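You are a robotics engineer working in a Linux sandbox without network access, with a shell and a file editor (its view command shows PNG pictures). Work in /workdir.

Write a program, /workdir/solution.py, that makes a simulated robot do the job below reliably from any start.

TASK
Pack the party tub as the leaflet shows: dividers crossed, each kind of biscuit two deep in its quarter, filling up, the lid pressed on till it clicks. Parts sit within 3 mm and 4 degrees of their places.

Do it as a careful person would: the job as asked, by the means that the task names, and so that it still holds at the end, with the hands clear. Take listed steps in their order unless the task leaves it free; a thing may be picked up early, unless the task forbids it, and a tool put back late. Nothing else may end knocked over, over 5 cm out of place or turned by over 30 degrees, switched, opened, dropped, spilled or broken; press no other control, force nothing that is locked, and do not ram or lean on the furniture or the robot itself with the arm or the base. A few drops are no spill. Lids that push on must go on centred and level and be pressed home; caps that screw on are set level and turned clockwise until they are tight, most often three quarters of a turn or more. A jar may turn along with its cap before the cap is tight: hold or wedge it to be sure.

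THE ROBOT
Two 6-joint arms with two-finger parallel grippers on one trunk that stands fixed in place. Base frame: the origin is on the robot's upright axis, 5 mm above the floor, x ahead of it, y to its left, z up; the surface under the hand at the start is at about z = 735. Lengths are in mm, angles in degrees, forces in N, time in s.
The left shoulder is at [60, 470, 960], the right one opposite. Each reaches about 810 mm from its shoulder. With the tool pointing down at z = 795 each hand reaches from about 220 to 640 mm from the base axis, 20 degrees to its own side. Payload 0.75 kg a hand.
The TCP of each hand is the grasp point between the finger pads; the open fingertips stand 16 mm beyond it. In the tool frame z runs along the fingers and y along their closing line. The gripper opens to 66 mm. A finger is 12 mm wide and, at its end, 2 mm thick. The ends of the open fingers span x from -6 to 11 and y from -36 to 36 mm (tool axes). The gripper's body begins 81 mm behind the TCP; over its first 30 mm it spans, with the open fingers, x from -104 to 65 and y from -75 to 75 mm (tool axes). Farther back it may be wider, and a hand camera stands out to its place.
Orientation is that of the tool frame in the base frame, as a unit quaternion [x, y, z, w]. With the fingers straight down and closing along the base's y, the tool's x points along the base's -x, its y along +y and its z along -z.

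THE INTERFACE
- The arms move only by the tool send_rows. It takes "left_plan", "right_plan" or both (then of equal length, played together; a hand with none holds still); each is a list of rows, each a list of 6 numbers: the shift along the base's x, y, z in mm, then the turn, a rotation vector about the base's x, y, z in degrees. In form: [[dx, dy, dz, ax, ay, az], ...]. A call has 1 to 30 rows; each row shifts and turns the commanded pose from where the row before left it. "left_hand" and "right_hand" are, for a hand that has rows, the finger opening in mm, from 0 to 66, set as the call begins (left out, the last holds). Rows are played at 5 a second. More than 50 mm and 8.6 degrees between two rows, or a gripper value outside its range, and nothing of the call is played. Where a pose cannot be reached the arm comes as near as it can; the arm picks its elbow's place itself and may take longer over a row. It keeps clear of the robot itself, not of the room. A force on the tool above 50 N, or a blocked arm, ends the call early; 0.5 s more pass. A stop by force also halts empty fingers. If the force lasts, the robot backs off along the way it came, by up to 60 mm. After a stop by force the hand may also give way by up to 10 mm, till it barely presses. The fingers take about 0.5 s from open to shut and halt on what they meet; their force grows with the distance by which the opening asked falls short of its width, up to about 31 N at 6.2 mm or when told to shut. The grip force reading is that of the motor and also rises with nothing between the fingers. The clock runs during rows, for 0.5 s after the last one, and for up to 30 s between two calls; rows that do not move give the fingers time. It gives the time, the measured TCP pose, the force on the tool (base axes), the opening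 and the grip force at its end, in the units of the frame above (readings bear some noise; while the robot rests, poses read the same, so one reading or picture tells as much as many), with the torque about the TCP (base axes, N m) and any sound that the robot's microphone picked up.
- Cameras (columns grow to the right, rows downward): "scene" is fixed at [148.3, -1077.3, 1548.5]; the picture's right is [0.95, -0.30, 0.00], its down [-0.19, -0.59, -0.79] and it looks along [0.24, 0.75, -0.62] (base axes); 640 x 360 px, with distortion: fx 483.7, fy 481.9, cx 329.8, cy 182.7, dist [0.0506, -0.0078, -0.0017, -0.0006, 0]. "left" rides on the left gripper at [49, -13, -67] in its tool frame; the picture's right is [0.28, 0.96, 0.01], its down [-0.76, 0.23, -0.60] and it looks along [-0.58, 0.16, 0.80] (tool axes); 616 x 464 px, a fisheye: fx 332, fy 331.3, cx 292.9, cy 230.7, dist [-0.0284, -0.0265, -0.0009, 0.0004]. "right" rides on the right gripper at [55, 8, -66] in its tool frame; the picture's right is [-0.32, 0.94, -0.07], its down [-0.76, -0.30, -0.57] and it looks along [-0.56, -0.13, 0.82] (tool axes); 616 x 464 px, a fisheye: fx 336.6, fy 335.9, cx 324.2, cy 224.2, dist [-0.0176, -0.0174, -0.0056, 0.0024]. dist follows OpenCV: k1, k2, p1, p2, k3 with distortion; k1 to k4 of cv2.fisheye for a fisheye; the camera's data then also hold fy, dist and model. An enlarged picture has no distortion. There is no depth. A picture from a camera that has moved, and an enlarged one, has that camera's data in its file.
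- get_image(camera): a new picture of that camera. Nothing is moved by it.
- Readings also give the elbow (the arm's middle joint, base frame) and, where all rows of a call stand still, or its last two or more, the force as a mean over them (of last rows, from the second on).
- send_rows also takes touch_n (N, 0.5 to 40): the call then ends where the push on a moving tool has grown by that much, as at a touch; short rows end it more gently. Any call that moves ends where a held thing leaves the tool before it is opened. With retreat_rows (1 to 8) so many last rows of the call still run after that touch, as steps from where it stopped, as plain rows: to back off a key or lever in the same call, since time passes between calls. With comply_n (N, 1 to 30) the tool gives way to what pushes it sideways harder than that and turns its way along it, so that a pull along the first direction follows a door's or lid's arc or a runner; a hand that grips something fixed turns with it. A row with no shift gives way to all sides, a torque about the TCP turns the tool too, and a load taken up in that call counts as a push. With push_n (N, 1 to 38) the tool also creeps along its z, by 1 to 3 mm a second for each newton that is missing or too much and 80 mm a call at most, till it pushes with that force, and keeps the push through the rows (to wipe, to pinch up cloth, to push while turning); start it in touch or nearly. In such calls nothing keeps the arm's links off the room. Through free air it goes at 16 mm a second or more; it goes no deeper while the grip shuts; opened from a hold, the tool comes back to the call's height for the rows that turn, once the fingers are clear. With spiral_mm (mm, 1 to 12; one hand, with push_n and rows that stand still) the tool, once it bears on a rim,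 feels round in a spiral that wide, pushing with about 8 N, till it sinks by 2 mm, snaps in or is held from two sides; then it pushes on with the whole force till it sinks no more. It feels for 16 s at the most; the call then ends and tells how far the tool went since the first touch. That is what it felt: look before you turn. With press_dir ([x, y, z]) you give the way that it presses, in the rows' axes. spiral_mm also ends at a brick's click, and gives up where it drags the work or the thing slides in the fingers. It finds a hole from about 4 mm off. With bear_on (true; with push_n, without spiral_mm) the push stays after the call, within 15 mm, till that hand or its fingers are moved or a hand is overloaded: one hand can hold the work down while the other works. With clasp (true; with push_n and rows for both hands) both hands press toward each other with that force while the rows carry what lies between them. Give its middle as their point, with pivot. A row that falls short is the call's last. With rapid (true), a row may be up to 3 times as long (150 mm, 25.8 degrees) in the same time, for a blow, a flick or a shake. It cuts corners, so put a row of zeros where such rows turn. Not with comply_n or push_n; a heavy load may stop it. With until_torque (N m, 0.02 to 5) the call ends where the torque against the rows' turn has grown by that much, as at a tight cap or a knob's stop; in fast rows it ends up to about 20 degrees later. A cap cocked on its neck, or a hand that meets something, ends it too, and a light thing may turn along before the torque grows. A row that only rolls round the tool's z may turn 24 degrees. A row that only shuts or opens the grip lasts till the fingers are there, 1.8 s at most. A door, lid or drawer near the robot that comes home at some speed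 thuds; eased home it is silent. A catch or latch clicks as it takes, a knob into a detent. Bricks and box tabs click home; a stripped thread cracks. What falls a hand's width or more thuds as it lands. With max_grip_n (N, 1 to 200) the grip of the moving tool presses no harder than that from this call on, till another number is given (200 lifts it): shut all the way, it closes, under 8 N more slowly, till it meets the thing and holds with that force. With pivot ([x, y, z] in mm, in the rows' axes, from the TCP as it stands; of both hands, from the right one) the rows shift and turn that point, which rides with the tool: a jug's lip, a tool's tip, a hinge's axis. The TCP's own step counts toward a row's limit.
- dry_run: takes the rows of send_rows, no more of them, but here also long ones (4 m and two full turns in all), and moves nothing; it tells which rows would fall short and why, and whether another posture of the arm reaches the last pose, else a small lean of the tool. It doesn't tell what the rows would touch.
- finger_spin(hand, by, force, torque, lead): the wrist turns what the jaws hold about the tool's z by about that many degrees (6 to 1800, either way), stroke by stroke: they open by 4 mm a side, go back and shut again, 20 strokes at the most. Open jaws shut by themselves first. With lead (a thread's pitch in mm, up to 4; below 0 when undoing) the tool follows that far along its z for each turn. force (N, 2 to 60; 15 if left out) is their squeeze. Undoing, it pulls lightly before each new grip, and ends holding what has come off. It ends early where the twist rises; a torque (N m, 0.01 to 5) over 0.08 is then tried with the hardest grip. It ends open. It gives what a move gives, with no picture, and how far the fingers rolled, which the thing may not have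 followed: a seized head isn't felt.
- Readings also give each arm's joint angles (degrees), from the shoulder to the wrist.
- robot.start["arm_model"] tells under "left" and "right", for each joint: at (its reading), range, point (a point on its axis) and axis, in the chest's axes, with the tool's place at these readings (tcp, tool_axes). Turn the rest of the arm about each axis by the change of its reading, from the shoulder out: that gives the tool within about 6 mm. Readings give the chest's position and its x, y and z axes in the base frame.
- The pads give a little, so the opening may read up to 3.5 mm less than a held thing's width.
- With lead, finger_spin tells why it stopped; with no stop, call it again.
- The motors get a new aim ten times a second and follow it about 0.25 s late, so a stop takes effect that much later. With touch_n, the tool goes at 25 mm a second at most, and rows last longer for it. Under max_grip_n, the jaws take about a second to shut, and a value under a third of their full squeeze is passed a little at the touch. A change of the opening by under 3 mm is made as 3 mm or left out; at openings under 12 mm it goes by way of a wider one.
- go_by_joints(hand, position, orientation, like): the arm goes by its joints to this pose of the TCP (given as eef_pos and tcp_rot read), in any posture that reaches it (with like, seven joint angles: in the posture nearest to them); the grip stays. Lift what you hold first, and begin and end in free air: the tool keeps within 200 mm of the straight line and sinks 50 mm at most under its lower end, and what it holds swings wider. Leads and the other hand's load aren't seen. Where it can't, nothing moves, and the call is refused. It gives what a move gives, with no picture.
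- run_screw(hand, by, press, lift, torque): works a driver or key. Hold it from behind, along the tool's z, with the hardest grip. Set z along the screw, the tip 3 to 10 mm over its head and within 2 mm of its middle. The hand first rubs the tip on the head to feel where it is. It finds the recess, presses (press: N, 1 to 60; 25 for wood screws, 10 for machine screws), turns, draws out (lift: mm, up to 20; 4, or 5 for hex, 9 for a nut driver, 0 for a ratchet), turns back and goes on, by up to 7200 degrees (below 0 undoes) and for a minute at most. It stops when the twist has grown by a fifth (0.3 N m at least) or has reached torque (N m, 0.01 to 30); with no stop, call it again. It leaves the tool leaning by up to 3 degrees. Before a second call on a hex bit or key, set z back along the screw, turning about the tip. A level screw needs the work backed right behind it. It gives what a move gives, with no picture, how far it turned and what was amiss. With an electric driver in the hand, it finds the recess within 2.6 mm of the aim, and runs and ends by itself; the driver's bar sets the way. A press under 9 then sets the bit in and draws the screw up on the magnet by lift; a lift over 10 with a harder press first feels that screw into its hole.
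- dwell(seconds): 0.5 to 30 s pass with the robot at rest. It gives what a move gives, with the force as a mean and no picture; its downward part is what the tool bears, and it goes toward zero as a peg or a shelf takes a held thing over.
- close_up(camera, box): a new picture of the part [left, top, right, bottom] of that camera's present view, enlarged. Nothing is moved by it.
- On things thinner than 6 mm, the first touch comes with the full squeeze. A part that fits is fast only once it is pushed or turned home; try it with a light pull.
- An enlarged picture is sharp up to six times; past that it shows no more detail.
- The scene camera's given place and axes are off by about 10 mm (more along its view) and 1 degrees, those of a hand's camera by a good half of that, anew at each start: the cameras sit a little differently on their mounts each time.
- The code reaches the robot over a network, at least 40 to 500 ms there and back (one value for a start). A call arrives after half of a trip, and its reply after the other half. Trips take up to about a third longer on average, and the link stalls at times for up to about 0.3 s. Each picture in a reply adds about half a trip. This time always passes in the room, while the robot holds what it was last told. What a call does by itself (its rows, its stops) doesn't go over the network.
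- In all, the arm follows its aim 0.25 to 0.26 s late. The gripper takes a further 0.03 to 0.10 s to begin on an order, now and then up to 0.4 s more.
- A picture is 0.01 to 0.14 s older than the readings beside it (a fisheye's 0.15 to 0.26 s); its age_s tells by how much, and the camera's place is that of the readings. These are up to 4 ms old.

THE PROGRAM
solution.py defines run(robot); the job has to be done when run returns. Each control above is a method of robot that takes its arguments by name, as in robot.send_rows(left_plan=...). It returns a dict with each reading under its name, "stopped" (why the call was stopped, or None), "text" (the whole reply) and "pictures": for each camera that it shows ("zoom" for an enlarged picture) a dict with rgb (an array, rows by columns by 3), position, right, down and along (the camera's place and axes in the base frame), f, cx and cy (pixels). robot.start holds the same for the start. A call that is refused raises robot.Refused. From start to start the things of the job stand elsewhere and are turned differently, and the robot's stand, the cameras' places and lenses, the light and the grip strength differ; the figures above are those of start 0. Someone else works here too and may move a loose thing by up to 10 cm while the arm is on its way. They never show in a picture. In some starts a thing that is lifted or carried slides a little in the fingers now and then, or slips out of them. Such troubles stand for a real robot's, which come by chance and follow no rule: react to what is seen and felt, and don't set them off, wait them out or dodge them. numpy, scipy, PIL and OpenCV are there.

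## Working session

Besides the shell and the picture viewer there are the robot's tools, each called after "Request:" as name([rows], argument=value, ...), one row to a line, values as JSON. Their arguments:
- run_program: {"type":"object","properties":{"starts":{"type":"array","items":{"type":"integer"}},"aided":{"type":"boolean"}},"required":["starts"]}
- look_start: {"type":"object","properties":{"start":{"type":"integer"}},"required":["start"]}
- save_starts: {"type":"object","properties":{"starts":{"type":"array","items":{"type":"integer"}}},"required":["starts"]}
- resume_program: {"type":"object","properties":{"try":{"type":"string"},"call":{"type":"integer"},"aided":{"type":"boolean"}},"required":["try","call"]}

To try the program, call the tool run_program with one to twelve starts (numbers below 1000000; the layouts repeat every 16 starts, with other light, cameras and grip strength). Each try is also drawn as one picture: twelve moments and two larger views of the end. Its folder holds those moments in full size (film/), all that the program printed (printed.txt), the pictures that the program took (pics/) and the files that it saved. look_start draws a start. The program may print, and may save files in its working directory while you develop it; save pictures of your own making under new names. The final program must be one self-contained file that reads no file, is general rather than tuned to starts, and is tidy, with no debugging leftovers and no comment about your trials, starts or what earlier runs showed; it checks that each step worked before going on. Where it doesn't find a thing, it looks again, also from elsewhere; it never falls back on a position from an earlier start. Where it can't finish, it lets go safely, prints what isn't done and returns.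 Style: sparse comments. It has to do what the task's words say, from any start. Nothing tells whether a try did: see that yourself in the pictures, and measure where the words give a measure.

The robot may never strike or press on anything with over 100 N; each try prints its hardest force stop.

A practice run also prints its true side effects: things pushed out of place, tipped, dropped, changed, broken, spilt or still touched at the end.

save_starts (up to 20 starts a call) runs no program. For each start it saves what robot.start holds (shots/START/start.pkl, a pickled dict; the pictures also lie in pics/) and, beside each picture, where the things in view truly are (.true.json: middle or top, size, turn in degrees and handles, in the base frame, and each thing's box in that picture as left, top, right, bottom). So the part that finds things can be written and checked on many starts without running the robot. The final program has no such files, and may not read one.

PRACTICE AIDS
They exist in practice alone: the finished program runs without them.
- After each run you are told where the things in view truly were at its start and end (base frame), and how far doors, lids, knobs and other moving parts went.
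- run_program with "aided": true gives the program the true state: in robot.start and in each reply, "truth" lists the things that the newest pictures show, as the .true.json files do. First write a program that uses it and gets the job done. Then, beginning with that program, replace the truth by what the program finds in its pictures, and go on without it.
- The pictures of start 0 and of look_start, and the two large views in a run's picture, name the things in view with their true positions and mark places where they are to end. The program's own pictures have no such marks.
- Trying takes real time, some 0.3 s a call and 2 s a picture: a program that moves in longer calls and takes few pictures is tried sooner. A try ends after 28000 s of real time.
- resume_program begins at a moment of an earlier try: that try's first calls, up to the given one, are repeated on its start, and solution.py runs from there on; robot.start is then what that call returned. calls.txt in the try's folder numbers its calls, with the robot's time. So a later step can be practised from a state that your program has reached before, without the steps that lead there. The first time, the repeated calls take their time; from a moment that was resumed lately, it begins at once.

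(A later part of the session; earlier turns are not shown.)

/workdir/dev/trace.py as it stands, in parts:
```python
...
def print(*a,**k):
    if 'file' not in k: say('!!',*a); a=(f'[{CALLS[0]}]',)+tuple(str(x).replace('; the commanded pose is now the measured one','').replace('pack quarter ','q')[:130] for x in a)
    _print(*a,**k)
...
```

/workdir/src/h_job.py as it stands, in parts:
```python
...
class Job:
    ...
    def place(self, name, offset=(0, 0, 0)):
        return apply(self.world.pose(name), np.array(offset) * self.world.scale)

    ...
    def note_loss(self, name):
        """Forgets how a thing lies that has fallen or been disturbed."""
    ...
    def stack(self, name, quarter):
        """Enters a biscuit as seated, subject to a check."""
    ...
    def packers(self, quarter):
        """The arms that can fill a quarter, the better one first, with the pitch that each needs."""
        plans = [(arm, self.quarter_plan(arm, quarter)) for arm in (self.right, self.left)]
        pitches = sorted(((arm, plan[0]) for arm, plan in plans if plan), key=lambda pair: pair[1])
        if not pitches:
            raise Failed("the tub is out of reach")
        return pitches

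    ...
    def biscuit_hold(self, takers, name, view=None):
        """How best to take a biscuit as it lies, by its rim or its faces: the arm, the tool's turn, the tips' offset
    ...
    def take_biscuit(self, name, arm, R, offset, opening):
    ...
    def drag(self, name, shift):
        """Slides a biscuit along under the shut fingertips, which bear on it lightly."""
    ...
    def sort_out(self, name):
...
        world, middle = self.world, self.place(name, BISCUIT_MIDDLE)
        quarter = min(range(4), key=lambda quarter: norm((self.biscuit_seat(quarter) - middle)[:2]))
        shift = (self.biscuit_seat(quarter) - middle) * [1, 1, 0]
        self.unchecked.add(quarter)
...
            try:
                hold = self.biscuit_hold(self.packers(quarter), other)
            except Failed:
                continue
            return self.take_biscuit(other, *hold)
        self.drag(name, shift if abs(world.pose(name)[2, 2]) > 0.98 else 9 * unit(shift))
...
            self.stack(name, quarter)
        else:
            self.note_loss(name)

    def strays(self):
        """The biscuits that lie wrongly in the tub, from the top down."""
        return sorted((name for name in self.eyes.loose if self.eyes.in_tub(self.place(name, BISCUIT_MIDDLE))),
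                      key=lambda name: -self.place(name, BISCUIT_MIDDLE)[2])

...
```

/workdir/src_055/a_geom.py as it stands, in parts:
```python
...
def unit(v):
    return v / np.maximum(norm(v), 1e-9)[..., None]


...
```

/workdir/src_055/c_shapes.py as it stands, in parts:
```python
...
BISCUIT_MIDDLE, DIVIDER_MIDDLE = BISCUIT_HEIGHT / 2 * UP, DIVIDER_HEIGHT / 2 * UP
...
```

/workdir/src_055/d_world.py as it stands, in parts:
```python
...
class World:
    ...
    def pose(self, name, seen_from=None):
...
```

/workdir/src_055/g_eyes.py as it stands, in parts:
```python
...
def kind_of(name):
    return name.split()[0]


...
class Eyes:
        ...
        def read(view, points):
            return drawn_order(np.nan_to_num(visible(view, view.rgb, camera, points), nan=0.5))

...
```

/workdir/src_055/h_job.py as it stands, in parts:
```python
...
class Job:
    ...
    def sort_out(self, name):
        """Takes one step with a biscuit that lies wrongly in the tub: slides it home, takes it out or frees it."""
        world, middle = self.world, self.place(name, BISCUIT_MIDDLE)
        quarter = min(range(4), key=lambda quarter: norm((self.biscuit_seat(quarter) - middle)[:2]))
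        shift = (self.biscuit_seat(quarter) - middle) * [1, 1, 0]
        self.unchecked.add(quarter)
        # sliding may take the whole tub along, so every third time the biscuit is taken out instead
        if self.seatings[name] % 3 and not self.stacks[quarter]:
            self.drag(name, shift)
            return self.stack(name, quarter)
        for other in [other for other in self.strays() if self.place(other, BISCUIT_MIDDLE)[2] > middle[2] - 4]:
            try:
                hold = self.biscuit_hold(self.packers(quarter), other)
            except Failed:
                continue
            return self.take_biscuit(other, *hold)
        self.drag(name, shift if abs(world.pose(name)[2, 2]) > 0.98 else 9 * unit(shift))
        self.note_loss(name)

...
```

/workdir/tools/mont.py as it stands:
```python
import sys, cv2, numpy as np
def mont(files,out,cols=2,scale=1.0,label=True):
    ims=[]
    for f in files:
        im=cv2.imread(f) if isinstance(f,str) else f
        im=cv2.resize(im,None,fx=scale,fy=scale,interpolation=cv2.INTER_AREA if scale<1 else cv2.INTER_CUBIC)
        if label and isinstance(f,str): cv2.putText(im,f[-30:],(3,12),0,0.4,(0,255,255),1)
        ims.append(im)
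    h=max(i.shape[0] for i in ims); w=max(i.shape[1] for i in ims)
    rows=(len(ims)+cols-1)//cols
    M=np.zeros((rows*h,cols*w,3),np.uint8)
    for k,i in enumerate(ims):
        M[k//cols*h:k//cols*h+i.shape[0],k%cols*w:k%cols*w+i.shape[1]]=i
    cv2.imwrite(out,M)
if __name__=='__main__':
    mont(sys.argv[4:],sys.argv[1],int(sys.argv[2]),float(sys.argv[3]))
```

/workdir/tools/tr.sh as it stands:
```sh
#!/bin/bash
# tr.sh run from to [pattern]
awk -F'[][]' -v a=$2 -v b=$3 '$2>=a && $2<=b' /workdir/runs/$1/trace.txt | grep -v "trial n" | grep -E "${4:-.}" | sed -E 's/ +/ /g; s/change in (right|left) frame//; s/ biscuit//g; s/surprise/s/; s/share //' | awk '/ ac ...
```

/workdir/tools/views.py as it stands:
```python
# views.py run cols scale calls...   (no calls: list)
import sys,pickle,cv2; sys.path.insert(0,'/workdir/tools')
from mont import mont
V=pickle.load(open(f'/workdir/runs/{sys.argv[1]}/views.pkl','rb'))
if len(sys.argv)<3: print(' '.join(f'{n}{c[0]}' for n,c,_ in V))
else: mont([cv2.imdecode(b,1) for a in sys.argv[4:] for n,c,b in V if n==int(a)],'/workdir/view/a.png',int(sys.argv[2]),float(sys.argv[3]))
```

```bash
cd /workdir && grep -n "seatings" src/h_job.py; if ! grep -q "sliding may dent" src/h_job.py; then python3 - <<'E'
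p='src/h_job.py'; s=open(p).read()
a=s.index('        # sliding may take the whole tub along'); b=s.index('    def strays(self):')
s=s[:a]+'''        slides_home = self.seatings[name] and not self.stacks[quarter]
        uppermost = [other for other in self.strays() if self.place(other, BISCUIT_MIDDLE)[2] > middle[2] - 4]
        # sliding may dent the biscuit or take the tub along, so it comes second
        for other in [] if slides_home and self.seatings[name] % 3 == 0 else uppermost:
            try:
                hold = self.biscuit_hold(self.packers(quarter), other)
            except Failed:
                continue
            return self.take_biscuit(other, *hold)
        self.drag(name, shift if abs(world.pose(name)[2, 2]) > 0.98 else 9 * unit(shift))
        if slides_home:
            self.stack(name, quarter)
        else:
            self.note_loss(name)

'''+s[b:]
s=s.replace('in the tub: slides it home, takes it out or frees it.','in the tub: takes it out, slides it home or frees it.')
open(p,'w').write(s)
E
fi
cat > dev/offset.py <<'E'

# ======== development: the first seating of every lower biscuit is deliberately off by 3 mm
_deliver0=Job.deliver_biscuit; _seat0=Job.biscuit_seat; _stack0=Job.stack; OFF=[np.zeros(3)]; _rng=np.random.default_rng()
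def _deliver(s,arm):
    q=s.order.index(kind_of(arm.held)); a=_rng.uniform(0,6.3)
    OFF[0]=3.0*np.array([np.cos(a),np.sin(a),0])*(not s.stacks[q] and not s.seatings[arm.held])
    try: return _deliver0(s,arm)
    finally: OFF[0]=np.zeros(3)
def _stack(s,n,q): OFF[0]=np.zeros(3); _stack0(s,n,q)
Job.deliver_biscuit=_deliver; Job.stack=_stack; Job.biscuit_seat=lambda s,q:_seat0(s,q)+OFF[0]
E
sed -n '/def sort_out/,/def strays/p' src/h_job.py; tools/build.sh dev/offset.py dev/trace.py
```

```text
48:        self.seatings = Counter()
561:        self.seatings[name] += 1
872:        if self.seatings[name] % 3 and not self.stacks[quarter]:
    def sort_out(self, name):
        """Takes one step with a biscuit that lies wrongly in the tub: takes it out, slides it home or frees it."""
        world, middle = self.world, self.place(name, BISCUIT_MIDDLE)
        quarter = min(range(4), key=lambda quarter: norm((self.biscuit_seat(quarter) - middle)[:2]))
        shift = (self.biscuit_seat(quarter) - middle) * [1, 1, 0]
        self.unchecked.add(quarter)
        slides_home = self.seatings[name] and not self.stacks[quarter]
        uppermost = [other for other in self.strays() if self.place(other, BISCUIT_MIDDLE)[2] > middle[2] - 4]
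        # sliding may dent the biscuit or take the tub along, so it comes second
        for other in [] if slides_home and self.seatings[name] % 3 == 0 else uppermost:
            try:
                hold = self.biscuit_hold(self.packers(quarter), other)
            except Failed:
                continue
            return self.take_biscuit(other, *hold)
        self.drag(name, shift if abs(world.pose(name)[2, 2]) > 0.98 else 9 * unit(shift))
        if slides_home:
            self.stack(name, quarter)
        else:
            self.note_loss(name)

    def strays(self):
2635 solution.py
```

Request:
run_program(starts=[173,163,165,162,168,174], aided=true)

```text
start 173: the program ran to its end; ended at 1150 s after 730 calls; force stops 0; side effects: none; picture: runs/062_start173/film.png
truly, at the start (base frame, mm): party tub middle [443.0, -149.0, 758.0], turned -88.0 degrees; tub divider middle [541.0, -462.0, 760.0], turned 157.0 degrees; tub divider middle [513.0, -490.0, 760.0], turned 156.0 degrees; pandan biscuit middle [468.0, 17.0, 746.0], turned -148.0 degrees; pandan biscuit middle [543.0, 207.0, 746.0], turned -123.0 degrees; chocolate biscuit middle [555.0, 148.0, 746.0], turned -120.0 degrees; chocolate biscuit middle [550.0, 80.0, 746.0], turned 59.0 degrees; strawberry biscuit middle [523.0, 21.0, 746.0], turned 37.0 degrees; strawberry biscuit middle [464.0, 213.0, 746.0], turned -19.0 degrees; butter biscuit middle [473.0, 140.0, 746.0], turned 39.0 degrees; butter biscuit middle [455.0, 89.0, 746.0], turned 64.0 degrees; tub lid middle [531.0, -323.0, 759.0], turned 4.0 degrees; biscuit tray middle [509.0, 111.0, 741.0], turned -96.0 degrees; lid board middle [567.0, -402.0, 746.0], turned -113.0 degrees; lower bearing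 block middle [585.0, 321.0, 745.0], turned -87.0 degrees
truly, at the end (base frame, mm): party tub middle [445.0, -151.0, 758.0], turned -88.0 degrees; tub divider middle [444.0, -151.0, 756.0], turned -88.0 degrees; tub divider middle [444.0, -150.0, 756.0], turned -178.0 degrees; pandan biscuit middle [481.0, -113.0, 746.0], turned 32.0 degrees; pandan biscuit middle [480.0, -113.0, 757.0], turned -123.0 degrees; chocolate biscuit middle [482.0, -185.0, 757.0], turned -118.0 degrees; chocolate biscuit middle [481.0, -186.0, 746.0], turned -45.0 degrees; strawberry biscuit middle [408.0, -188.0, 746.0], turned -6.0 degrees; strawberry biscuit middle [409.0, -188.0, 757.0], turned -77.0 degrees; butter biscuit middle [408.0, -116.0, 757.0], turned -5.0 degrees; butter biscuit middle [407.0, -116.0, 746.0], turned 20.0 degrees; tub lid middle [445.0, -151.0, 788.0], turned 2.0 degrees; lid board middle [566.0, -403.0, 746.0], turned -113.0 degrees; lower bearing block middle [574.0, 398.0, 745.0], turned -80.0 degrees; lower bearing block middle [585.0, 321.0, 745.0], turned -87.0 degrees; middle bearing block middle [660.0, 393.0, 757.0], turned -118.0 degrees

start 163: the program ran to its end; ended at 1312 s after 795 calls; force stops 0; side effects: none; picture: runs/062_start163/film.png
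truly, at the start (base frame, mm): party tub middle [486.0, -114.0, 769.0], turned -84.0 degrees; tub divider middle [628.0, -431.0, 771.0], turned -163.0 degrees; tub divider middle [663.0, -468.0, 771.0], turned -136.0 degrees; chocolate biscuit middle [433.0, 33.0, 757.0], turned 94.0 degrees; chocolate biscuit middle [332.0, 154.0, 757.0], turned -49.0 degrees; pandan biscuit middle [431.0, 150.0, 757.0], turned 166.0 degrees; pandan biscuit middle [410.0, 84.0, 757.0], turned -93.0 degrees; strawberry biscuit middle [399.0, 249.0, 757.0], turned -66.0 degrees; strawberry biscuit middle [347.0, 101.0, 757.0], turned -86.0 degrees; butter biscuit middle [334.0, 217.0, 757.0], turned 6.0 degrees; butter biscuit middle [341.0, 6.0, 757.0], turned -169.0 degrees; tub lid middle [576.0, -302.0, 770.0], turned -21.0 degrees; biscuit tray middle [382.0, 133.0, 752.0], turned -84.0 degrees; lower bearing block middle [508.0, 288.0, 757.0], turned -56.0 degrees; lower bearing block middle [461.0, 365.0, 757.0], turned -35.0 degrees; middle bearing block middle [620.0, 282.0, 769.0], turned -16.0 degrees
truly, at the end (base frame, mm): party tub middle [485.0, -116.0, 769.0], turned -85.0 degrees; tub divider middle [484.0, -115.0, 767.0], turned -85.0 degrees; tub divider middle [484.0, -115.0, 767.0], turned -175.0 degrees; chocolate biscuit middle [518.0, -76.0, 768.0], turned 172.0 degrees; pandan biscuit middle [525.0, -149.0, 768.0], turned 41.0 degrees; pandan biscuit middle [524.0, -147.0, 757.0], turned 126.0 degrees; strawberry biscuit middle [453.0, -154.0, 768.0], turned -130.0 degrees; strawberry biscuit middle [451.0, -155.0, 757.0], turned 149.0 degrees; butter biscuit middle [445.0, -82.0, 768.0], turned -73.0 degrees; butter biscuit middle [446.0, -81.0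, 757.0], turned 97.0 degrees; tub lid middle [485.0, -116.0, 799.0], turned 5.0 degrees; lower bearing block middle [461.0, 365.0, 757.0], turned -35.0 degrees; middle bearing block middle [528.0, 437.0, 769.0], turned -78.0 degrees; lower bearing block middle [508.0, 288.0, 757.0], turned -56.0 degrees; handwheel roller middle [397.0, 759.0, 785.0], turned -66.0 degrees; lid board middle [583.0, -383.0, 757.0], turned -47.0 degrees
[134] pack the biscuits: the fingers missed the butter biscuit 1
[176] pack the biscuits: the fingers missed the butter biscuit 9
[278] pack the biscuits: the fingers missed the butter biscuit 10

start 165: the program ran to its end; ended at 1065 s after 622 calls; force stops 0; side effects: none; picture: runs/062_start165/film.png
truly, at the start (base frame, mm): party tub middle [420.0, -34.0, 763.0], turned -67.0 degrees; tub divider middle [434.0, -371.0, 764.0], turned -173.0 degrees; tub divider middle [434.0, -406.0, 764.0], turned -167.0 degrees; pandan biscuit middle [316.0, 181.0, 750.0], turned -135.0 degrees; pandan biscuit middle [292.0, 311.0, 750.0], turned 0.0 degrees; chocolate biscuit middle [249.0, 150.0, 750.0], turned -97.0 degrees; chocolate biscuit middle [319.0, 115.0, 750.0], turned -175.0 degrees; strawberry biscuit middle [233.0, 303.0, 750.0], turned -80.0 degrees; strawberry biscuit middle [309.0, 250.0, 750.0], turned -175.0 degrees; butter biscuit middle [263.0, 99.0, 750.0], turned 115.0 degrees; butter biscuit middle [247.0, 220.0, 750.0], turned 111.0 degrees; tub lid middle [439.0, -258.0, 763.0], turned -80.0 degrees; middle bearing block middle [471.0, 316.0, 762.0], turned -137.0 degrees; biscuit tray middle [281.0, 198.0, 746.0], turned -82.0 degrees; lower bearing block middle [395.0, 375.0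, 750.0], turned -31.0 degrees; upper bearing block middle [514.0, 382.0, 761.0], turned -131.0 degrees
truly, at the end (base frame, mm): party tub middle [418.0, -36.0, 763.0], turned -67.0 degrees; tub divider middle [418.0, -36.0, 761.0], turned -67.0 degrees; tub divider middle [418.0, -36.0, 761.0], turned 23.0 degrees; pandan biscuit middle [439.0, 11.0, 762.0], turned -150.0 degrees; pandan biscuit middle [436.0, 12.0, 750.0], turned -29.0 degrees; chocolate biscuit middle [468.0, -55.0, 762.0], turned -52.0 degrees; chocolate biscuit middle [467.0, -54.0, 750.0], turned -8.0 degrees; strawberry biscuit middle [400.0, -85.0, 762.0], turned -5.0 degrees; strawberry biscuit middle [399.0, -84.0, 750.0], turned 67.0 degrees; butter biscuit middle [370.0, -17.0, 750.0], turned 130.0 degrees; butter biscuit middle [370.0, -16.0, 762.0], turned 110.0 degrees; tub lid middle [418.0, -36.0, 794.0], turned -67.0 degrees; lower bearing block middle [404.0, 459.0, 750.0], turned -81.0 degrees; lower bearing block middle [395.0, 375.0, 750.0], turned -31.0 degrees; middle bearing block middle [477.0, 454.0, 762.0], turned -78.0 degrees; upper bearing block middle [514.0, 382.0, 761.0], turned -131.0 degrees

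start 162: the program ran to its end; ended at 717 s after 317 calls; force stops 0; side effects: tub divider is still touched; picture: runs/062_start162/film.png
truly, at the start (base frame, mm): party tub middle [314.0, -282.0, 756.0], turned -96.0 degrees; tub divider middle [251.0, -602.0, 758.0], turned 170.0 degrees; tub divider middle [228.0, -672.0, 758.0], turned 171.0 degrees; pandan biscuit middle [259.0, 87.0, 743.0], turned -112.0 degrees; pandan biscuit middle [286.0, 142.0, 743.0], turned -69.0 degrees; chocolate biscuit middle [300.0, 1.0, 743.0], turned -131.0 degrees; chocolate biscuit middle [261.0, -45.0, 743.0], turned -129.0 degrees; strawberry biscuit middle [242.0, 31.0, 743.0], turned 127.0 degrees; strawberry biscuit middle [313.0, 56.0, 743.0], turned -144.0 degrees; butter biscuit middle [353.0, 145.0, 743.0], turned 74.0 degrees; butter biscuit middle [199.0, -48.0, 743.0], turned 100.0 degrees; tub lid middle [252.0, -474.0, 757.0], turned -107.0 degrees; biscuit tray middle [271.0, 53.0, 738.0], turned -112.0 degrees; lid board middle [247.0, -549.0, 743.0], turned -99.0 degrees; lower bearing block middle [417.0, 98.0, 742.0], turned -45.0 degrees; middle bearing block middle [501.0, 119.0, 755.0], turned -96.0 degrees
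truly, at the end (base frame, mm): party tub middle [314.0, -286.0, 756.0], turned -95.0 degrees; tub divider middle [313.0, -284.0, 812.0], turned -96.0 degrees; tub divider middle [228.0, -672.0, 758.0], turned 171.0 degrees; pandan biscuit middle [259.0, 87.0, 743.0], turned -112.0 degrees; pandan biscuit middle [286.0, 142.0, 743.0], turned -69.0 degrees; chocolate biscuit middle [300.0, 1.0, 743.0], turned -131.0 degrees; chocolate biscuit middle [261.0, -45.0, 743.0], turned -129.0 degrees; strawberry biscuit middle [242.0, 31.0, 743.0], turned 127.0 degrees; strawberry biscuit middle [313.0, 56.0, 743.0], turned -144.0 degrees; butter biscuit middle [353.0, 145.0, 743.0], turned 74.0 degrees; butter biscuit middle [199.0, -48.0, 743.0], turned 100.0 degrees; tub lid middle [252.0, -474.0, 757.0], turned -107.0 degrees; biscuit tray middle [271.0, 53.0, 738.0], turned -112.0 degrees; lid board middle [247.0, -549.0, 743.0], turned -99.0 degrees; party tub leaflet middle [671.0, -240.0, 865.0], turned -97.0 degrees; lower bearing block middle [417.0, 98.0, 742.0], turned -45.0 degrees
[78] cross the dividers: the lower divider could not be lined up with the tub
[110] cross the dividers: the lower divider could not be lined up with the tub
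[145] cross the dividers: the lower divider could not be lined up with the tub
[177] cross the dividers: the lower divider could not be lined up with the tub
[237] cross the dividers: the lower divider could not be lined up with the tub
[270] cross the dividers: the lower divider could not be lined up with the tub
[287] cross the dividers: the lower divider stuck on its way down
[317] cross the dividers: the lower divider could not be lined up with the tub
[317] clear the hands: the place of the lower divider is out of reach
[317] clear the hands: the place of the lower divider is out of reach
[317] clear the hands: the place of the lower divider is out of reach
[317] Not done: cross the dividers; pack the biscuits; press the lid on

start 168: the program ran to its end; ended at 1204 s after 847 calls; force stops 0; side effects: none; picture: runs/062_start168/film.png
truly, at the start (base frame, mm): party tub middle [472.0, -197.0, 766.0], turned -73.0 degrees; tub divider middle [499.0, -559.0, 767.0], turned 158.0 degrees; tub divider middle [494.0, -627.0, 767.0], turned -178.0 degrees; pandan biscuit middle [355.0, -45.0, 752.0], turned -145.0 degrees; pandan biscuit middle [404.0, 99.0, 752.0], turned -150.0 degrees; chocolate biscuit middle [329.0, 151.0, 752.0], turned -147.0 degrees; chocolate biscuit middle [415.0, 190.0, 752.0], turned 60.0 degrees; strawberry biscuit middle [339.0, 88.0, 752.0], turned 22.0 degrees; strawberry biscuit middle [335.0, 17.0, 752.0], turned 159.0 degrees; butter biscuit middle [425.0, 45.0, 752.0], turned -148.0 degrees; butter biscuit middle [421.0, -45.0, 752.0], turned 81.0 degrees; tub lid middle [477.0, -420.0, 766.0], turned 97.0 degrees; biscuit tray middle [387.0, 68.0, 746.0], turned -86.0 degrees; lower bearing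 block middle [515.0, 206.0, 750.0], turned -60.0 degrees; lower bearing block middle [496.0, 262.0, 750.0], turned -95.0 degrees; middle bearing block middle [580.0, 178.0, 762.0], turned -49.0 degrees
truly, at the end (base frame, mm): party tub middle [471.0, -197.0, 766.0], turned -72.0 degrees; tub divider middle [471.0, -197.0, 763.0], turned -72.0 degrees; tub divider middle [471.0, -197.0, 763.0], turned -162.0 degrees; pandan biscuit middle [500.0, -144.0, 752.0], turned -129.0 degrees; pandan biscuit middle [498.0, -144.0, 764.0], turned -108.0 degrees; chocolate biscuit middle [524.0, -224.0, 764.0], turned 28.0 degrees; strawberry biscuit middle [446.0, -249.0, 764.0], turned 6.0 degrees; strawberry biscuit middle [444.0, -249.0, 752.0], turned 113.0 degrees; butter biscuit middle [420.0, -171.0, 764.0], turned -138.0 degrees; butter biscuit middle [418.0, -169.0, 752.0], turned 96.0 degrees; tub lid middle [471.0, -197.0, 800.0], turned 108.0 degrees; lid board middle [487.0, -480.0, 752.0], turned -85.0 degrees; handwheel roller middle [479.0, 667.0, 777.0], turned -70.0 degrees; lower bearing block middle [496.0, 262.0, 750.0], turned -95.0 degrees; roller rest middle [515.0, 697.0, 761.0], turned -70.0 degrees; plain roller middle [561.0, 707.0, 777.0], turned -70.0 degrees
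[430] pack the biscuits: the butter biscuit 2 has moved

start 174: the program ran to its end; ended at 1207 s after 676 calls; force stops 0; side effects: none; picture: runs/062_start174/film.png
truly, at the start (base frame, mm): party tub middle [329.0, -77.0, 754.0], turned -90.0 degrees; tub divider middle [349.0, -409.0, 756.0], turned -174.0 degrees; tub divider middle [355.0, -462.0, 756.0], turned -156.0 degrees; chocolate biscuit middle [364.0, 186.0, 741.0], turned -153.0 degrees; chocolate biscuit middle [385.0, 128.0, 741.0], turned 51.0 degrees; pandan biscuit middle [370.0, 242.0, 741.0], turned 24.0 degrees; pandan biscuit middle [315.0, 108.0, 741.0], turned 38.0 degrees; strawberry biscuit middle [289.0, 312.0, 741.0], turned 10.0 degrees; strawberry biscuit middle [301.0, 175.0, 741.0], turned 46.0 degrees; butter biscuit middle [288.0, 235.0, 741.0], turned 57.0 degrees; butter biscuit middle [357.0, 305.0, 741.0], turned -122.0 degrees; tub lid middle [411.0, -289.0, 755.0], turned -74.0 degrees; middle bearing block middle [507.0, 401.0, 754.0], turned -78.0 degrees; middle bearing block middle [523.0, 330.0, 754.0], turned -83.0 degrees; lower bearing block middle [447.0, 326.0, 741.0], turned -91.0 degrees; lower bearing block middle [459.0, 443.0, 741.0], turned -27.0 degrees
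truly, at the end (base frame, mm): party tub middle [326.0, -80.0, 754.0], turned -90.0 degrees; tub divider middle [327.0, -80.0, 752.0], turned -90.0 degrees; tub divider middle [326.0, -80.0, 752.0], turned -180.0 degrees; chocolate biscuit middle [362.0, -42.0, 741.0], turned -18.0 degrees; chocolate biscuit middle [364.0, -41.0, 753.0], turned 155.0 degrees; pandan biscuit middle [364.0, -117.0, 753.0], turned -36.0 degrees; pandan biscuit middle [364.0, -117.0, 741.0], turned 113.0 degrees; strawberry biscuit middle [288.0, -118.0, 753.0], turned -20.0 degrees; strawberry biscuit middle [289.0, -117.0, 741.0], turned 15.0 degrees; butter biscuit middle [288.0, -41.0, 741.0], turned 56.0 degrees; butter biscuit middle [288.0, -41.0, 753.0], turned 178.0 degrees; tub lid middle [326.0, -80.0, 786.0], turned 0.0 degrees; lid board middle [342.0, -341.0, 741.0], turned -84.0 degrees; lower bearing block middle [459.0, 443.0, 741.0], turned -27.0 degrees; middle bearing block middle [507.0, 401.0, 754.0], turned -78.0 degrees; lower bearing block middle [447.0, 326.0, 741.0], turned -91.0 degrees
[581] pack the biscuits: the fingers missed the pandan biscuit 1
```

```bash
cd /workdir; W=150 tools/tr.sh 062_start162 28 64 "==|go |held|fit|TUB|DIV|!!|close_on" | cut -c1-150 | head -60
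```

```text
[29] == fit_divider lower divider
[29] == take_divider lower divider
[29] == find_divider lower divider
[33] == take_upright lower divider
[34] go right calls 1 err [-0.2 1.8 1.0 0.3 -0.2 0.1] F [2.57, -2.21, 6.77]
[35] fit right lower divider n21/21 1.00 s 1.5
[36] go right calls 1 err [-1.0 -0.2 0.5 -0.3 0.1 -0.4] F [-6.13, 3.32, 5.44]
[38] go right calls 2 err [-1.0 -0.4 -0.5 0.0 0.1 -0.0] F [3.95, -0.83, -7.53]
[39] fit right lower divider n35/35 1.00 s 0.9
[41] go right calls 2 err [-0.3 0.7 -0.8 0.3 -0.1 -0.2] F [2.2, -1.65, -7.68]
[42] close_on lower divider tips in thing [-21.3 -0.3 20.1] pitch 0 depth 39.3 F 26.1
[42] == note_hold right lower divider
[43] fit right lower divider n18/20 0.90 s 1.9
[43] held lower divider True slide [ 0.0 0.0 -0.0 0.0 -0.0 0.0]
[45] == turn_upright lower divider
[45] == hover right
[47] go right calls 2 err [ 0.6 -0.7 -0.7 -0.0 0.0 0.2] F [-8.91, -8.53, 1.67]
[49] fit left right n19/22 0.86 s 0.8
[49] fit left lower divider n23/30 0.77 s 0.7
[50] fit right lower divider n16/20 0.80 s 0.5
[50] held lower divider True slide [ 0.0 0.0 -0.0 0.0 -0.0 0.0]
[50] fit right tub n12/13 0.92 s 1.4
[50] DIV False ends [-0.6 -1.0] [ 0.8 -0.4 79.5] 0.1 0.2 | true [ 1.0 0.1 79.0] 1.0 0
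[50] == locate right tub
[54] fit right tub n33/37 0.89 s 1.9
[55] go right calls 1 err [ 0.2 0.0 0.5 -0.0 -0.2 0.2] F [0.89, 2.05, 6.04]
[57] fit left right n18/19 0.95 s 0.7
[57] fit left lower divider n23/28 0.82 s 0.7
[58] fit right lower divider n15/20 0.75 s 0.3
[58] held lower divider True slide [ 0.0 0.0 0.0 0.0 -0.1 0.0]
[58] fit right tub n11/12 0.92 s 1.0
[58] DIV False ends [-0.5 -0.7] [ 0.5 -0.0 80.6] 0.1 0.3 | true [ 1.0 0.1 79.0] 1.0 1
[58] == locate right tub
[62] fit right tub n37/39 0.95 s 1.6
[63] go right calls 1 err [-0.1 1.1 -0.1 -0.0 -0.1 -0.1] F [1.5, 1.84, 6.11]
```

```bash
cd /workdir && python3 tools/views.py 062_start162 2 1 50 54; grep -h -B1 "DIV " runs/0{49,50,53,56,62}*/trace.txt | grep "fit right tub\|accept tub" | wc -l; for d in runs/0{49,50,53,56,62}*; do echo -n "${d:14}:$(( ${d:14} % 16 )) "; awk '/== hover/{h++} h==1&&/fit right tub/{printf "%s ", $5} /== look_into/{exit}' $d/trace.txt; echo; done | column -c 200
```

```text
319bash: column: command not found
```

View /workdir/view/a.png

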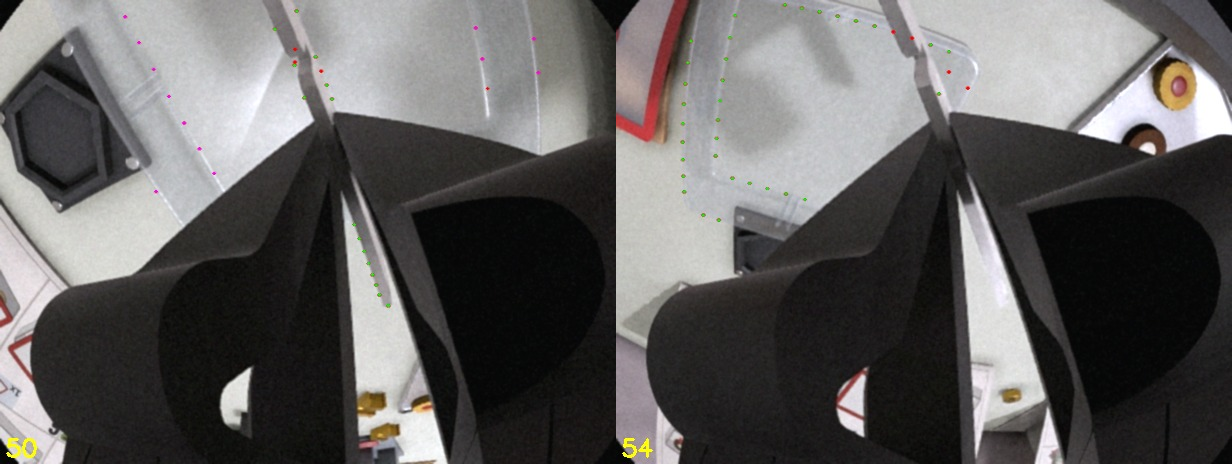

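```bash
cd /workdir; for d in runs/0{49,50,53,56,62}*; do echo -n "L$(( ${d:14} % 16 )):"; awk '/== hover/{h++} h==1&&/fit right tub/{sub(/^n/,"",$5); sub(/\/.*/,"",$5); printf "%s,", $5} /== look_into/{exit}' $d/trace.txt | cut -c1-14 | tr -d '\n'; echo -n " "; done; echo; W=140 tools/tr.sh 062_start162 274 288 "go |fit right tub|DIV|!!"; grep -E "== (put_down|take_upright|recover)" runs/062_start162/trace.txt | awk '{printf "%s%s ",$1,$3}'
```

```text
L8:27,28,30,25, L9:24,22,21,12, L10:24,24,24,23,13 L11:29,24,23,15, L12:31,30,28,17, L13:29,26,26,14, L14:29,26,25,20, L15:27,27,25,16, L0:27,25,25,22,13 L1:24,23,22,22,9, L2:21,21,18,10, L3:32,33,25,27,17 L4:38,33,33,21, L5:18,19,16,14, L6:34,31,30,23, L7:28,30,27,20, L8:21,17,17,14, L9:28,23,26,18, L10:26,24,24,17, L11:20,17,16,9, L12:26,23,23,13, L13:32,29,28,24, L14:34,26,28,21, L15:26,23,22,14, L0:25,24,22,14, L1:26,20,20,13, L2:26,23,20,19, L3:31,28,28,22, L4:29,24,24,12, L5:24,21,20,20,18 L2:12,33,11,37,11 L3:29,27,28,17, L5:32,30,29,21, L8:26,21,23,16, L13:32,34,30,29,23 L14:31,27,28,22, 

[274] fit right tub n14/14 1.00 s 1.1
[274] DIV True ends [-1.3 0.9] [ 0.2 -0.3 80.6] -0.9 0.5 | true [ 0.1 -20.1 85.0] 0.0 0
[275] go right calls 1 err [-0.8 -0.9 -0.6 -0.3 0.1 0.0] F [-9.87, -7.09, 2.97]
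[276] go right calls 1 err [-0.7 -0.3 -0.2 -0.2 0.2 0.1] F [2.57, 2.31, 6.22]
[279] fit right tub n13/13 1.00 s 0.8
[279] DIV False ends [-14.5 24.2] [ -4.9 -15.5 61.4] -14.9 0.3 | true [ -6.1 -18.7 64.0] -14.0 0
[280] go right calls 1 err [ 0.5 0.7 0.0 0.0 -0.1 0.2] F [10.68, 8.54, -4.97]
[283] fit right tub n13/13 1.00 s 0.7
[283] DIV False ends [-0.2 -0.7] [ 0.4 0.4 59.9] 0.2 0.1 | true [ 0.3 -3.0 63.0] 1.0 1
[284] go right calls 1 err [ 0.3 0.4 0.8 0.0 -0.1 0.2] F [2.8, 3.26, 6.86]
[287] !! cross the dividers: the lower divider stuck on its way down
[33]take_upright [78]recover [110]recover [145]recover [177]recover [177]put_down [191]take_upright [237]recover [270]recover [287]recover [317]put_down [317]recover [317]put_down [317]recover [317]put_down 
```

```bash
cd /workdir && W=130 tools/tr.sh 062_start162 177 212 "identify|close_on|divider n|DIV|!!"; grep -E "DIV |fit left lower" runs/062_start162/trace.txt | awk -F'[][]' '$2>212 && $2<290' | sed -E 's/ +/ /g; s/ends \[[^]]*\]//; s/fit left lower divider//; s/surprise.*//' | cut -c1-80 | tail -12
```

```text
[177] !! cross the dividers: the lower divider could not be lined up with the tub
[185] identify_divider -> True
[187] fit right upper divider n35/35 1.00 s 0.8
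[189] fit right lower divider n47/49 0.96 s 1.5
[191] fit right lower divider n56/60 0.93 s 0.4
[195] fit right lower divider n20/20 1.00 s 1.3
[198] fit right lower divider n37/37 1.00 s 0.7
[199] close_on lower divider tips in thing [-22.7 -0.8 19.9] pitch 1 depth 39.0 F 25.9
[200] fit right lower divider n20/20 1.00 s 0.5
[206] fit left lower divider n24/28 0.86 s 0.8
[207] fit right lower divider n17/20 0.85 s 1.4
[207] DIV False ends [ 0.1 -0.2] [-0.0 -0.2 76.6] 0.1 4.0 | true [-0.1 1.0 78.0] 0.0 3
[215] DIV False  [-0.1 1.9 79.8] -0.1 0.5 | true [-0.2 2.0 82.0] 0.0 1
[224] DIV False  [ 0.4 0.3 79.8] 0.4 0.1 | true [ 0.0 0.0 82.0] 1.0 0
[233] DIV False  [ 1.0 1.4 78.2] 0.1 2.2 | true [ 0.8 2.1 80.0] 0.0 2
[241] DIV False  [-1.0 14.3 76.3] -0.0 0.5 | true [-1.0 -0.1 81.0] 0.0 0
[251] DIV False  [-1.5 -0.5 79.7] 0.2 0.2 | true [ -1.4 -15.2 84.0] 0.0 0
[259] DIV False  [ -0.6 -15.8 80.7] -0.2 0.7 | true [ -1.4 -15.2 82.0] 0.0 1
[266] DIV False  [-0.6 18.1 76.3] 0.1 0.3 | true [-1.0 -0.1 81.0] 0.0 0
[274] DIV True  [ 0.2 -0.3 80.6] -0.9 0.5 | true [ 0.1 -20.1 85.0] 0.0 0
[279] DIV False  [ -4.9 -15.5 61.4] -14.9 0.3 | true [ -6.1 -18.7 64.0] -14.0 0
[283] DIV False  [ 0.4 0.4 59.9] 0.2 0.1 | true [ 0.3 -3.0 63.0] 1.0 1
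```

```bash
cd /workdir; for r in "240 241" "250 251" "265 266" "273 274"; do W=130 tools/tr.sh 062_start162 $r "fit|accept" | sed 's/ k [01].*//; s/lower divider/div/'; done | grep .; python3 tools/views.py 062_start162 4 0.55 49 240 250 265
```

```text
[240] fit left right n12/19 0.63 s 4.1 =>  [-10.8 -7.7 -8.3 0.4 -0.5 0.1]
[240] fit left div n24/26 0.92 s 3.2 =>  [13.9 7.1 4.6 -0.5 0.3 0.2]
[241] fit right div n20/24 0.83 s 4.0 =>  [ 0.4 -0.0 -1.9 -0.2 0.1 -0.1]
[241] fit right tub n10/12 0.83 s 0.6
[250] fit left right n18/19 0.95 s 0.6 =>  [ 1.5 0.7 1.0 -0.0 -0.1 -0.0]
[250] fit left div n20/26 0.77 s 2.1
[251] fit right div n18/23 0.78 s 1.9 =>  [ 0.2 -0.0 -0.6 -0.1 -0.1 -0.0]
[251] fit right tub n12/13 0.92 s 0.9
[265] fit left right n11/19 0.58 s 4.2 =>  [-10.9 -8.1 -8.6 0.3 -0.5 0.1]
[265] fit left div n27/28 0.96 s 3.9 =>  [18.2 8.9 3.8 -0.5 0.1 0.2]
[266] fit right div n19/23 0.83 s 3.5 =>  [ 0.7 -0.0 -1.8 -0.1 0.3 -0.1]
[266] fit right tub n12/12 1.00 s 1.2
[273] fit left right n18/19 0.95 s 0.8 =>  [ 2.0 1.2 1.4 -0.0 -0.0 -0.0]
[273] fit left div n22/28 0.79 s 3.4
[274] fit right div n17/23 0.74 s 1.9 =>  [-0.2 -0.0 -0.6 -0.0 -0.3 -0.0]
[274] fit right tub n14/14 1.00 s 1.1 =>  [-0.1 -0.2 0.3 0.0 -0.0 -0.5]
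```

View /workdir/view/a.png

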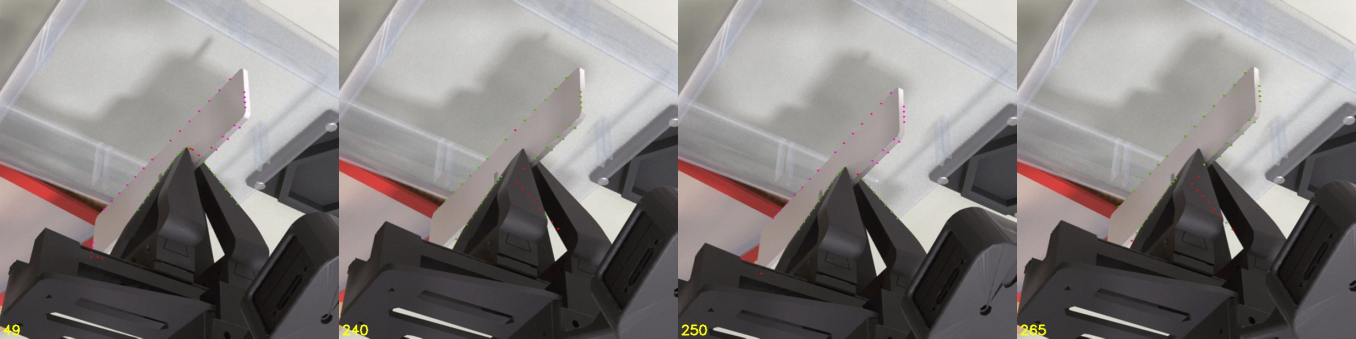

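```bash
cd /workdir; python3 - <<'E'
import re,glob,numpy as np
F=[];D=[]
for d in sorted(glob.glob('/workdir/runs/0[456]*')):
    if d[14:17]<'041': continue
    try: L=open(d+'/trace.txt').read().split('\n')
    except OSError: continue
    for l,nx in zip(L,L[1:]):
        m=re.match(r'\[(\d+)\] +fit left (right|\w+ divider) n(\d+)/(\d+) share (\S+) surprise (\S+)',l)
        if m: (F if m[2]=='right' else D).append((d[14:17]+'_'+d[23:],int(m[1]),int(m[3]),int(m[4]),float(m[5]),float(m[6]),'accept' in nx))
for name,X in (('fingers',F),('divider',D)):
    A=np.array([x[2:6] for x in X if x[0]!='062_162']); print(name,len(A),'pct 1,5,50,95,99'); print(np.percentile(A,[1,5,50,95,99],axis=0).T.round(2).tolist())
print('fingers odd',[x for x in F if (x[4]<.75 or x[5]>3) and x[0]!='062_162'][:14])
print('divider rejected',[x[:6] for x in D if not x[6] and x[0]!='062_162'][:12])
E
cat dev/s6.py | cut -c1-220
```

```text
fingers 0 pct 1,5,50,95,99
exec(open('dev/lib.py').read())
import re,time
np.set_printoptions(precision=1)
for run in sys.argv[1:]:
    L,S=rundata(run)
    for n in [int(m) for m in re.findall(r'\[(\d+)\]    side',open(f'runs/{run}/trace.txt').read())]:
        j=job_at(run,n-1); w=j.world; name=j.right.held; k=w.scale; C=frame(p=17*k*UP)
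        base=w.pose(name,'right')@C
        F=[]; b0=j.eyes.believe
        j.eyes.believe=lambda v,nm,f,*a:(F.append((v,f)),b0(v,nm,f,*a))[1]
        t=time.time(); j.eyes.track_from_side('left',j.right); t=time.time()-t
        d=difference(w.pose(name,'right')@C,base)[[0,2,4]]
        out=[name[:2],*[f'{f.count}/{f.seen.sum()} s{f.surprise:.1f}' for _,f in F],d]
        j.watch_from_side=lambda a:0; j.watch(j.right); T=L[n+1][2]['truth']; tub=[t for t in T if t['name']=='party tub'][0]; dv=max([t for t in T if t['name']=='tub divider'],key=lambda t:t['centre'][2]); yaw=wrap(tub[
        tr=(np.array(dv['centre'])-[*tub['centre'][:2],tub['foot_top_z'][0]])@rot_z(yaw); E=w.pose(name,'tub')@C
        out+=['err',(E[:3,3]-tr)@w.pose('right','tub')[:3,:3],f'tilt {tilt_of(E):.1f}/{min(dv["tilt"],180-dv["tilt"])}']
        print(run[-2:],n,*out)
print(t)Traceback (most recent call last):
  File "<stdin>", line 11, in <module>
    return _quantile_unchecked(
        a, q, axis, out, overwrite_input, method, keepdims, weights)
    return _ureduce(a,
                    func=_quantile_ureduce_func,
    ...<5 lines>...
                    overwrite_input=overwrite_input,
                    method=method)
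    r = func(a, **kwargs)
    result = _quantile(arr,
                       quantiles=q,
    ...<2 lines>...
                       out=out,
                       weights=wgt)
    slices_having_nans = np.isnan(arr[-1, ...])
                                  ~~~^^^^^^^^^
IndexError: index -1 is out of bounds for axis 0 with size 0
```

```bash
cd /workdir && cat > dev/u7.py <<'E'
# statistics of the side-view fits in the traces
import re,glob,sys,numpy as np
F=[];D=[]
for d in sorted(glob.glob('/workdir/runs/0*')):
    if d[14:17]<sys.argv[1]: continue
    try: L=open(d+'/trace.txt').read().split('\n')
    except OSError: continue
    for l,nx in zip(L,L[1:]):
        m=re.match(r'\[(\d+)\] +fit left +(right|\w+ divider) n(\d+)/(\d+) share (\S+) surprise (\S+)',l)
        if m: (F if m[2]=='right' else D).append((d[14:17]+'_'+d[23:],int(m[1]),int(m[3]),int(m[4]),float(m[5]),float(m[6]),'accept' in nx))
for name,X in (('fingers',F),('divider',D)):
    A=np.array([x[2:6] for x in X if x[0]!='062_162']); print(name,len(A),'count, seen, share, surprise at 1,5,50,95,99%',np.percentile(A,[1,5,50,95,99],axis=0).T.round(2).tolist())
f=lambda X:'; '.join(' '.join(map(str,x[:6])) for x in X[:12])
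print('fingers odd',f([x for x in F if (x[4]<.72 or x[5]>3) and x[0]!='062_162']))
print('divider rejected',f([x for x in D if not x[6] and x[0]!='062_162']))
E
python3 dev/u7.py 041
```

```text
fingers 348 count, seen, share, surprise at 1,5,50,95,99% [[14.0, 16.0, 18.0, 21.0, 22.0], [19.0, 19.0, 19.0, 22.0, 22.0], [0.7, 0.79, 0.91, 1.0, 1.0], [0.2, 0.3, 0.5, 1.1, 1.51]]
divider 440 count, seen, share, surprise at 1,5,50,95,99% [[20.0, 24.0, 44.0, 50.0, 54.0], [24.0, 29.95, 50.0, 54.0, 60.0], [0.41, 0.77, 0.9, 0.98, 1.0], [0.2, 0.3, 0.7, 2.5, 3.52]]
fingers odd 041_89 60 13 19 0.68 0.7; 046_114 72 12 22 0.55 3.8; 050_132 52 11 19 0.58 4.7; 050_132 57 18 22 0.82 4.3; 056_146 59 14 22 0.64 0.5
divider rejected 041_94 478 45 56 0.8 5.3; 045_108 97 23 27 0.85 0.3; 045_109 78 19 49 0.39 2.1; 045_110 166 24 53 0.45 1.3; 045_110 174 24 52 0.46 1.1; 045_110 182 20 52 0.38 2.3; 045_110 187 23 56 0.41 3.4; 045_110 191 21 52 0.4 0.9; 045_113 122 27 52 0.52 1.3; 045_113 139 24 52 0.46 1.2; 045_113 156 22 54 0.41 1.0; 045_113 173 28 60 0.47 3.0
```

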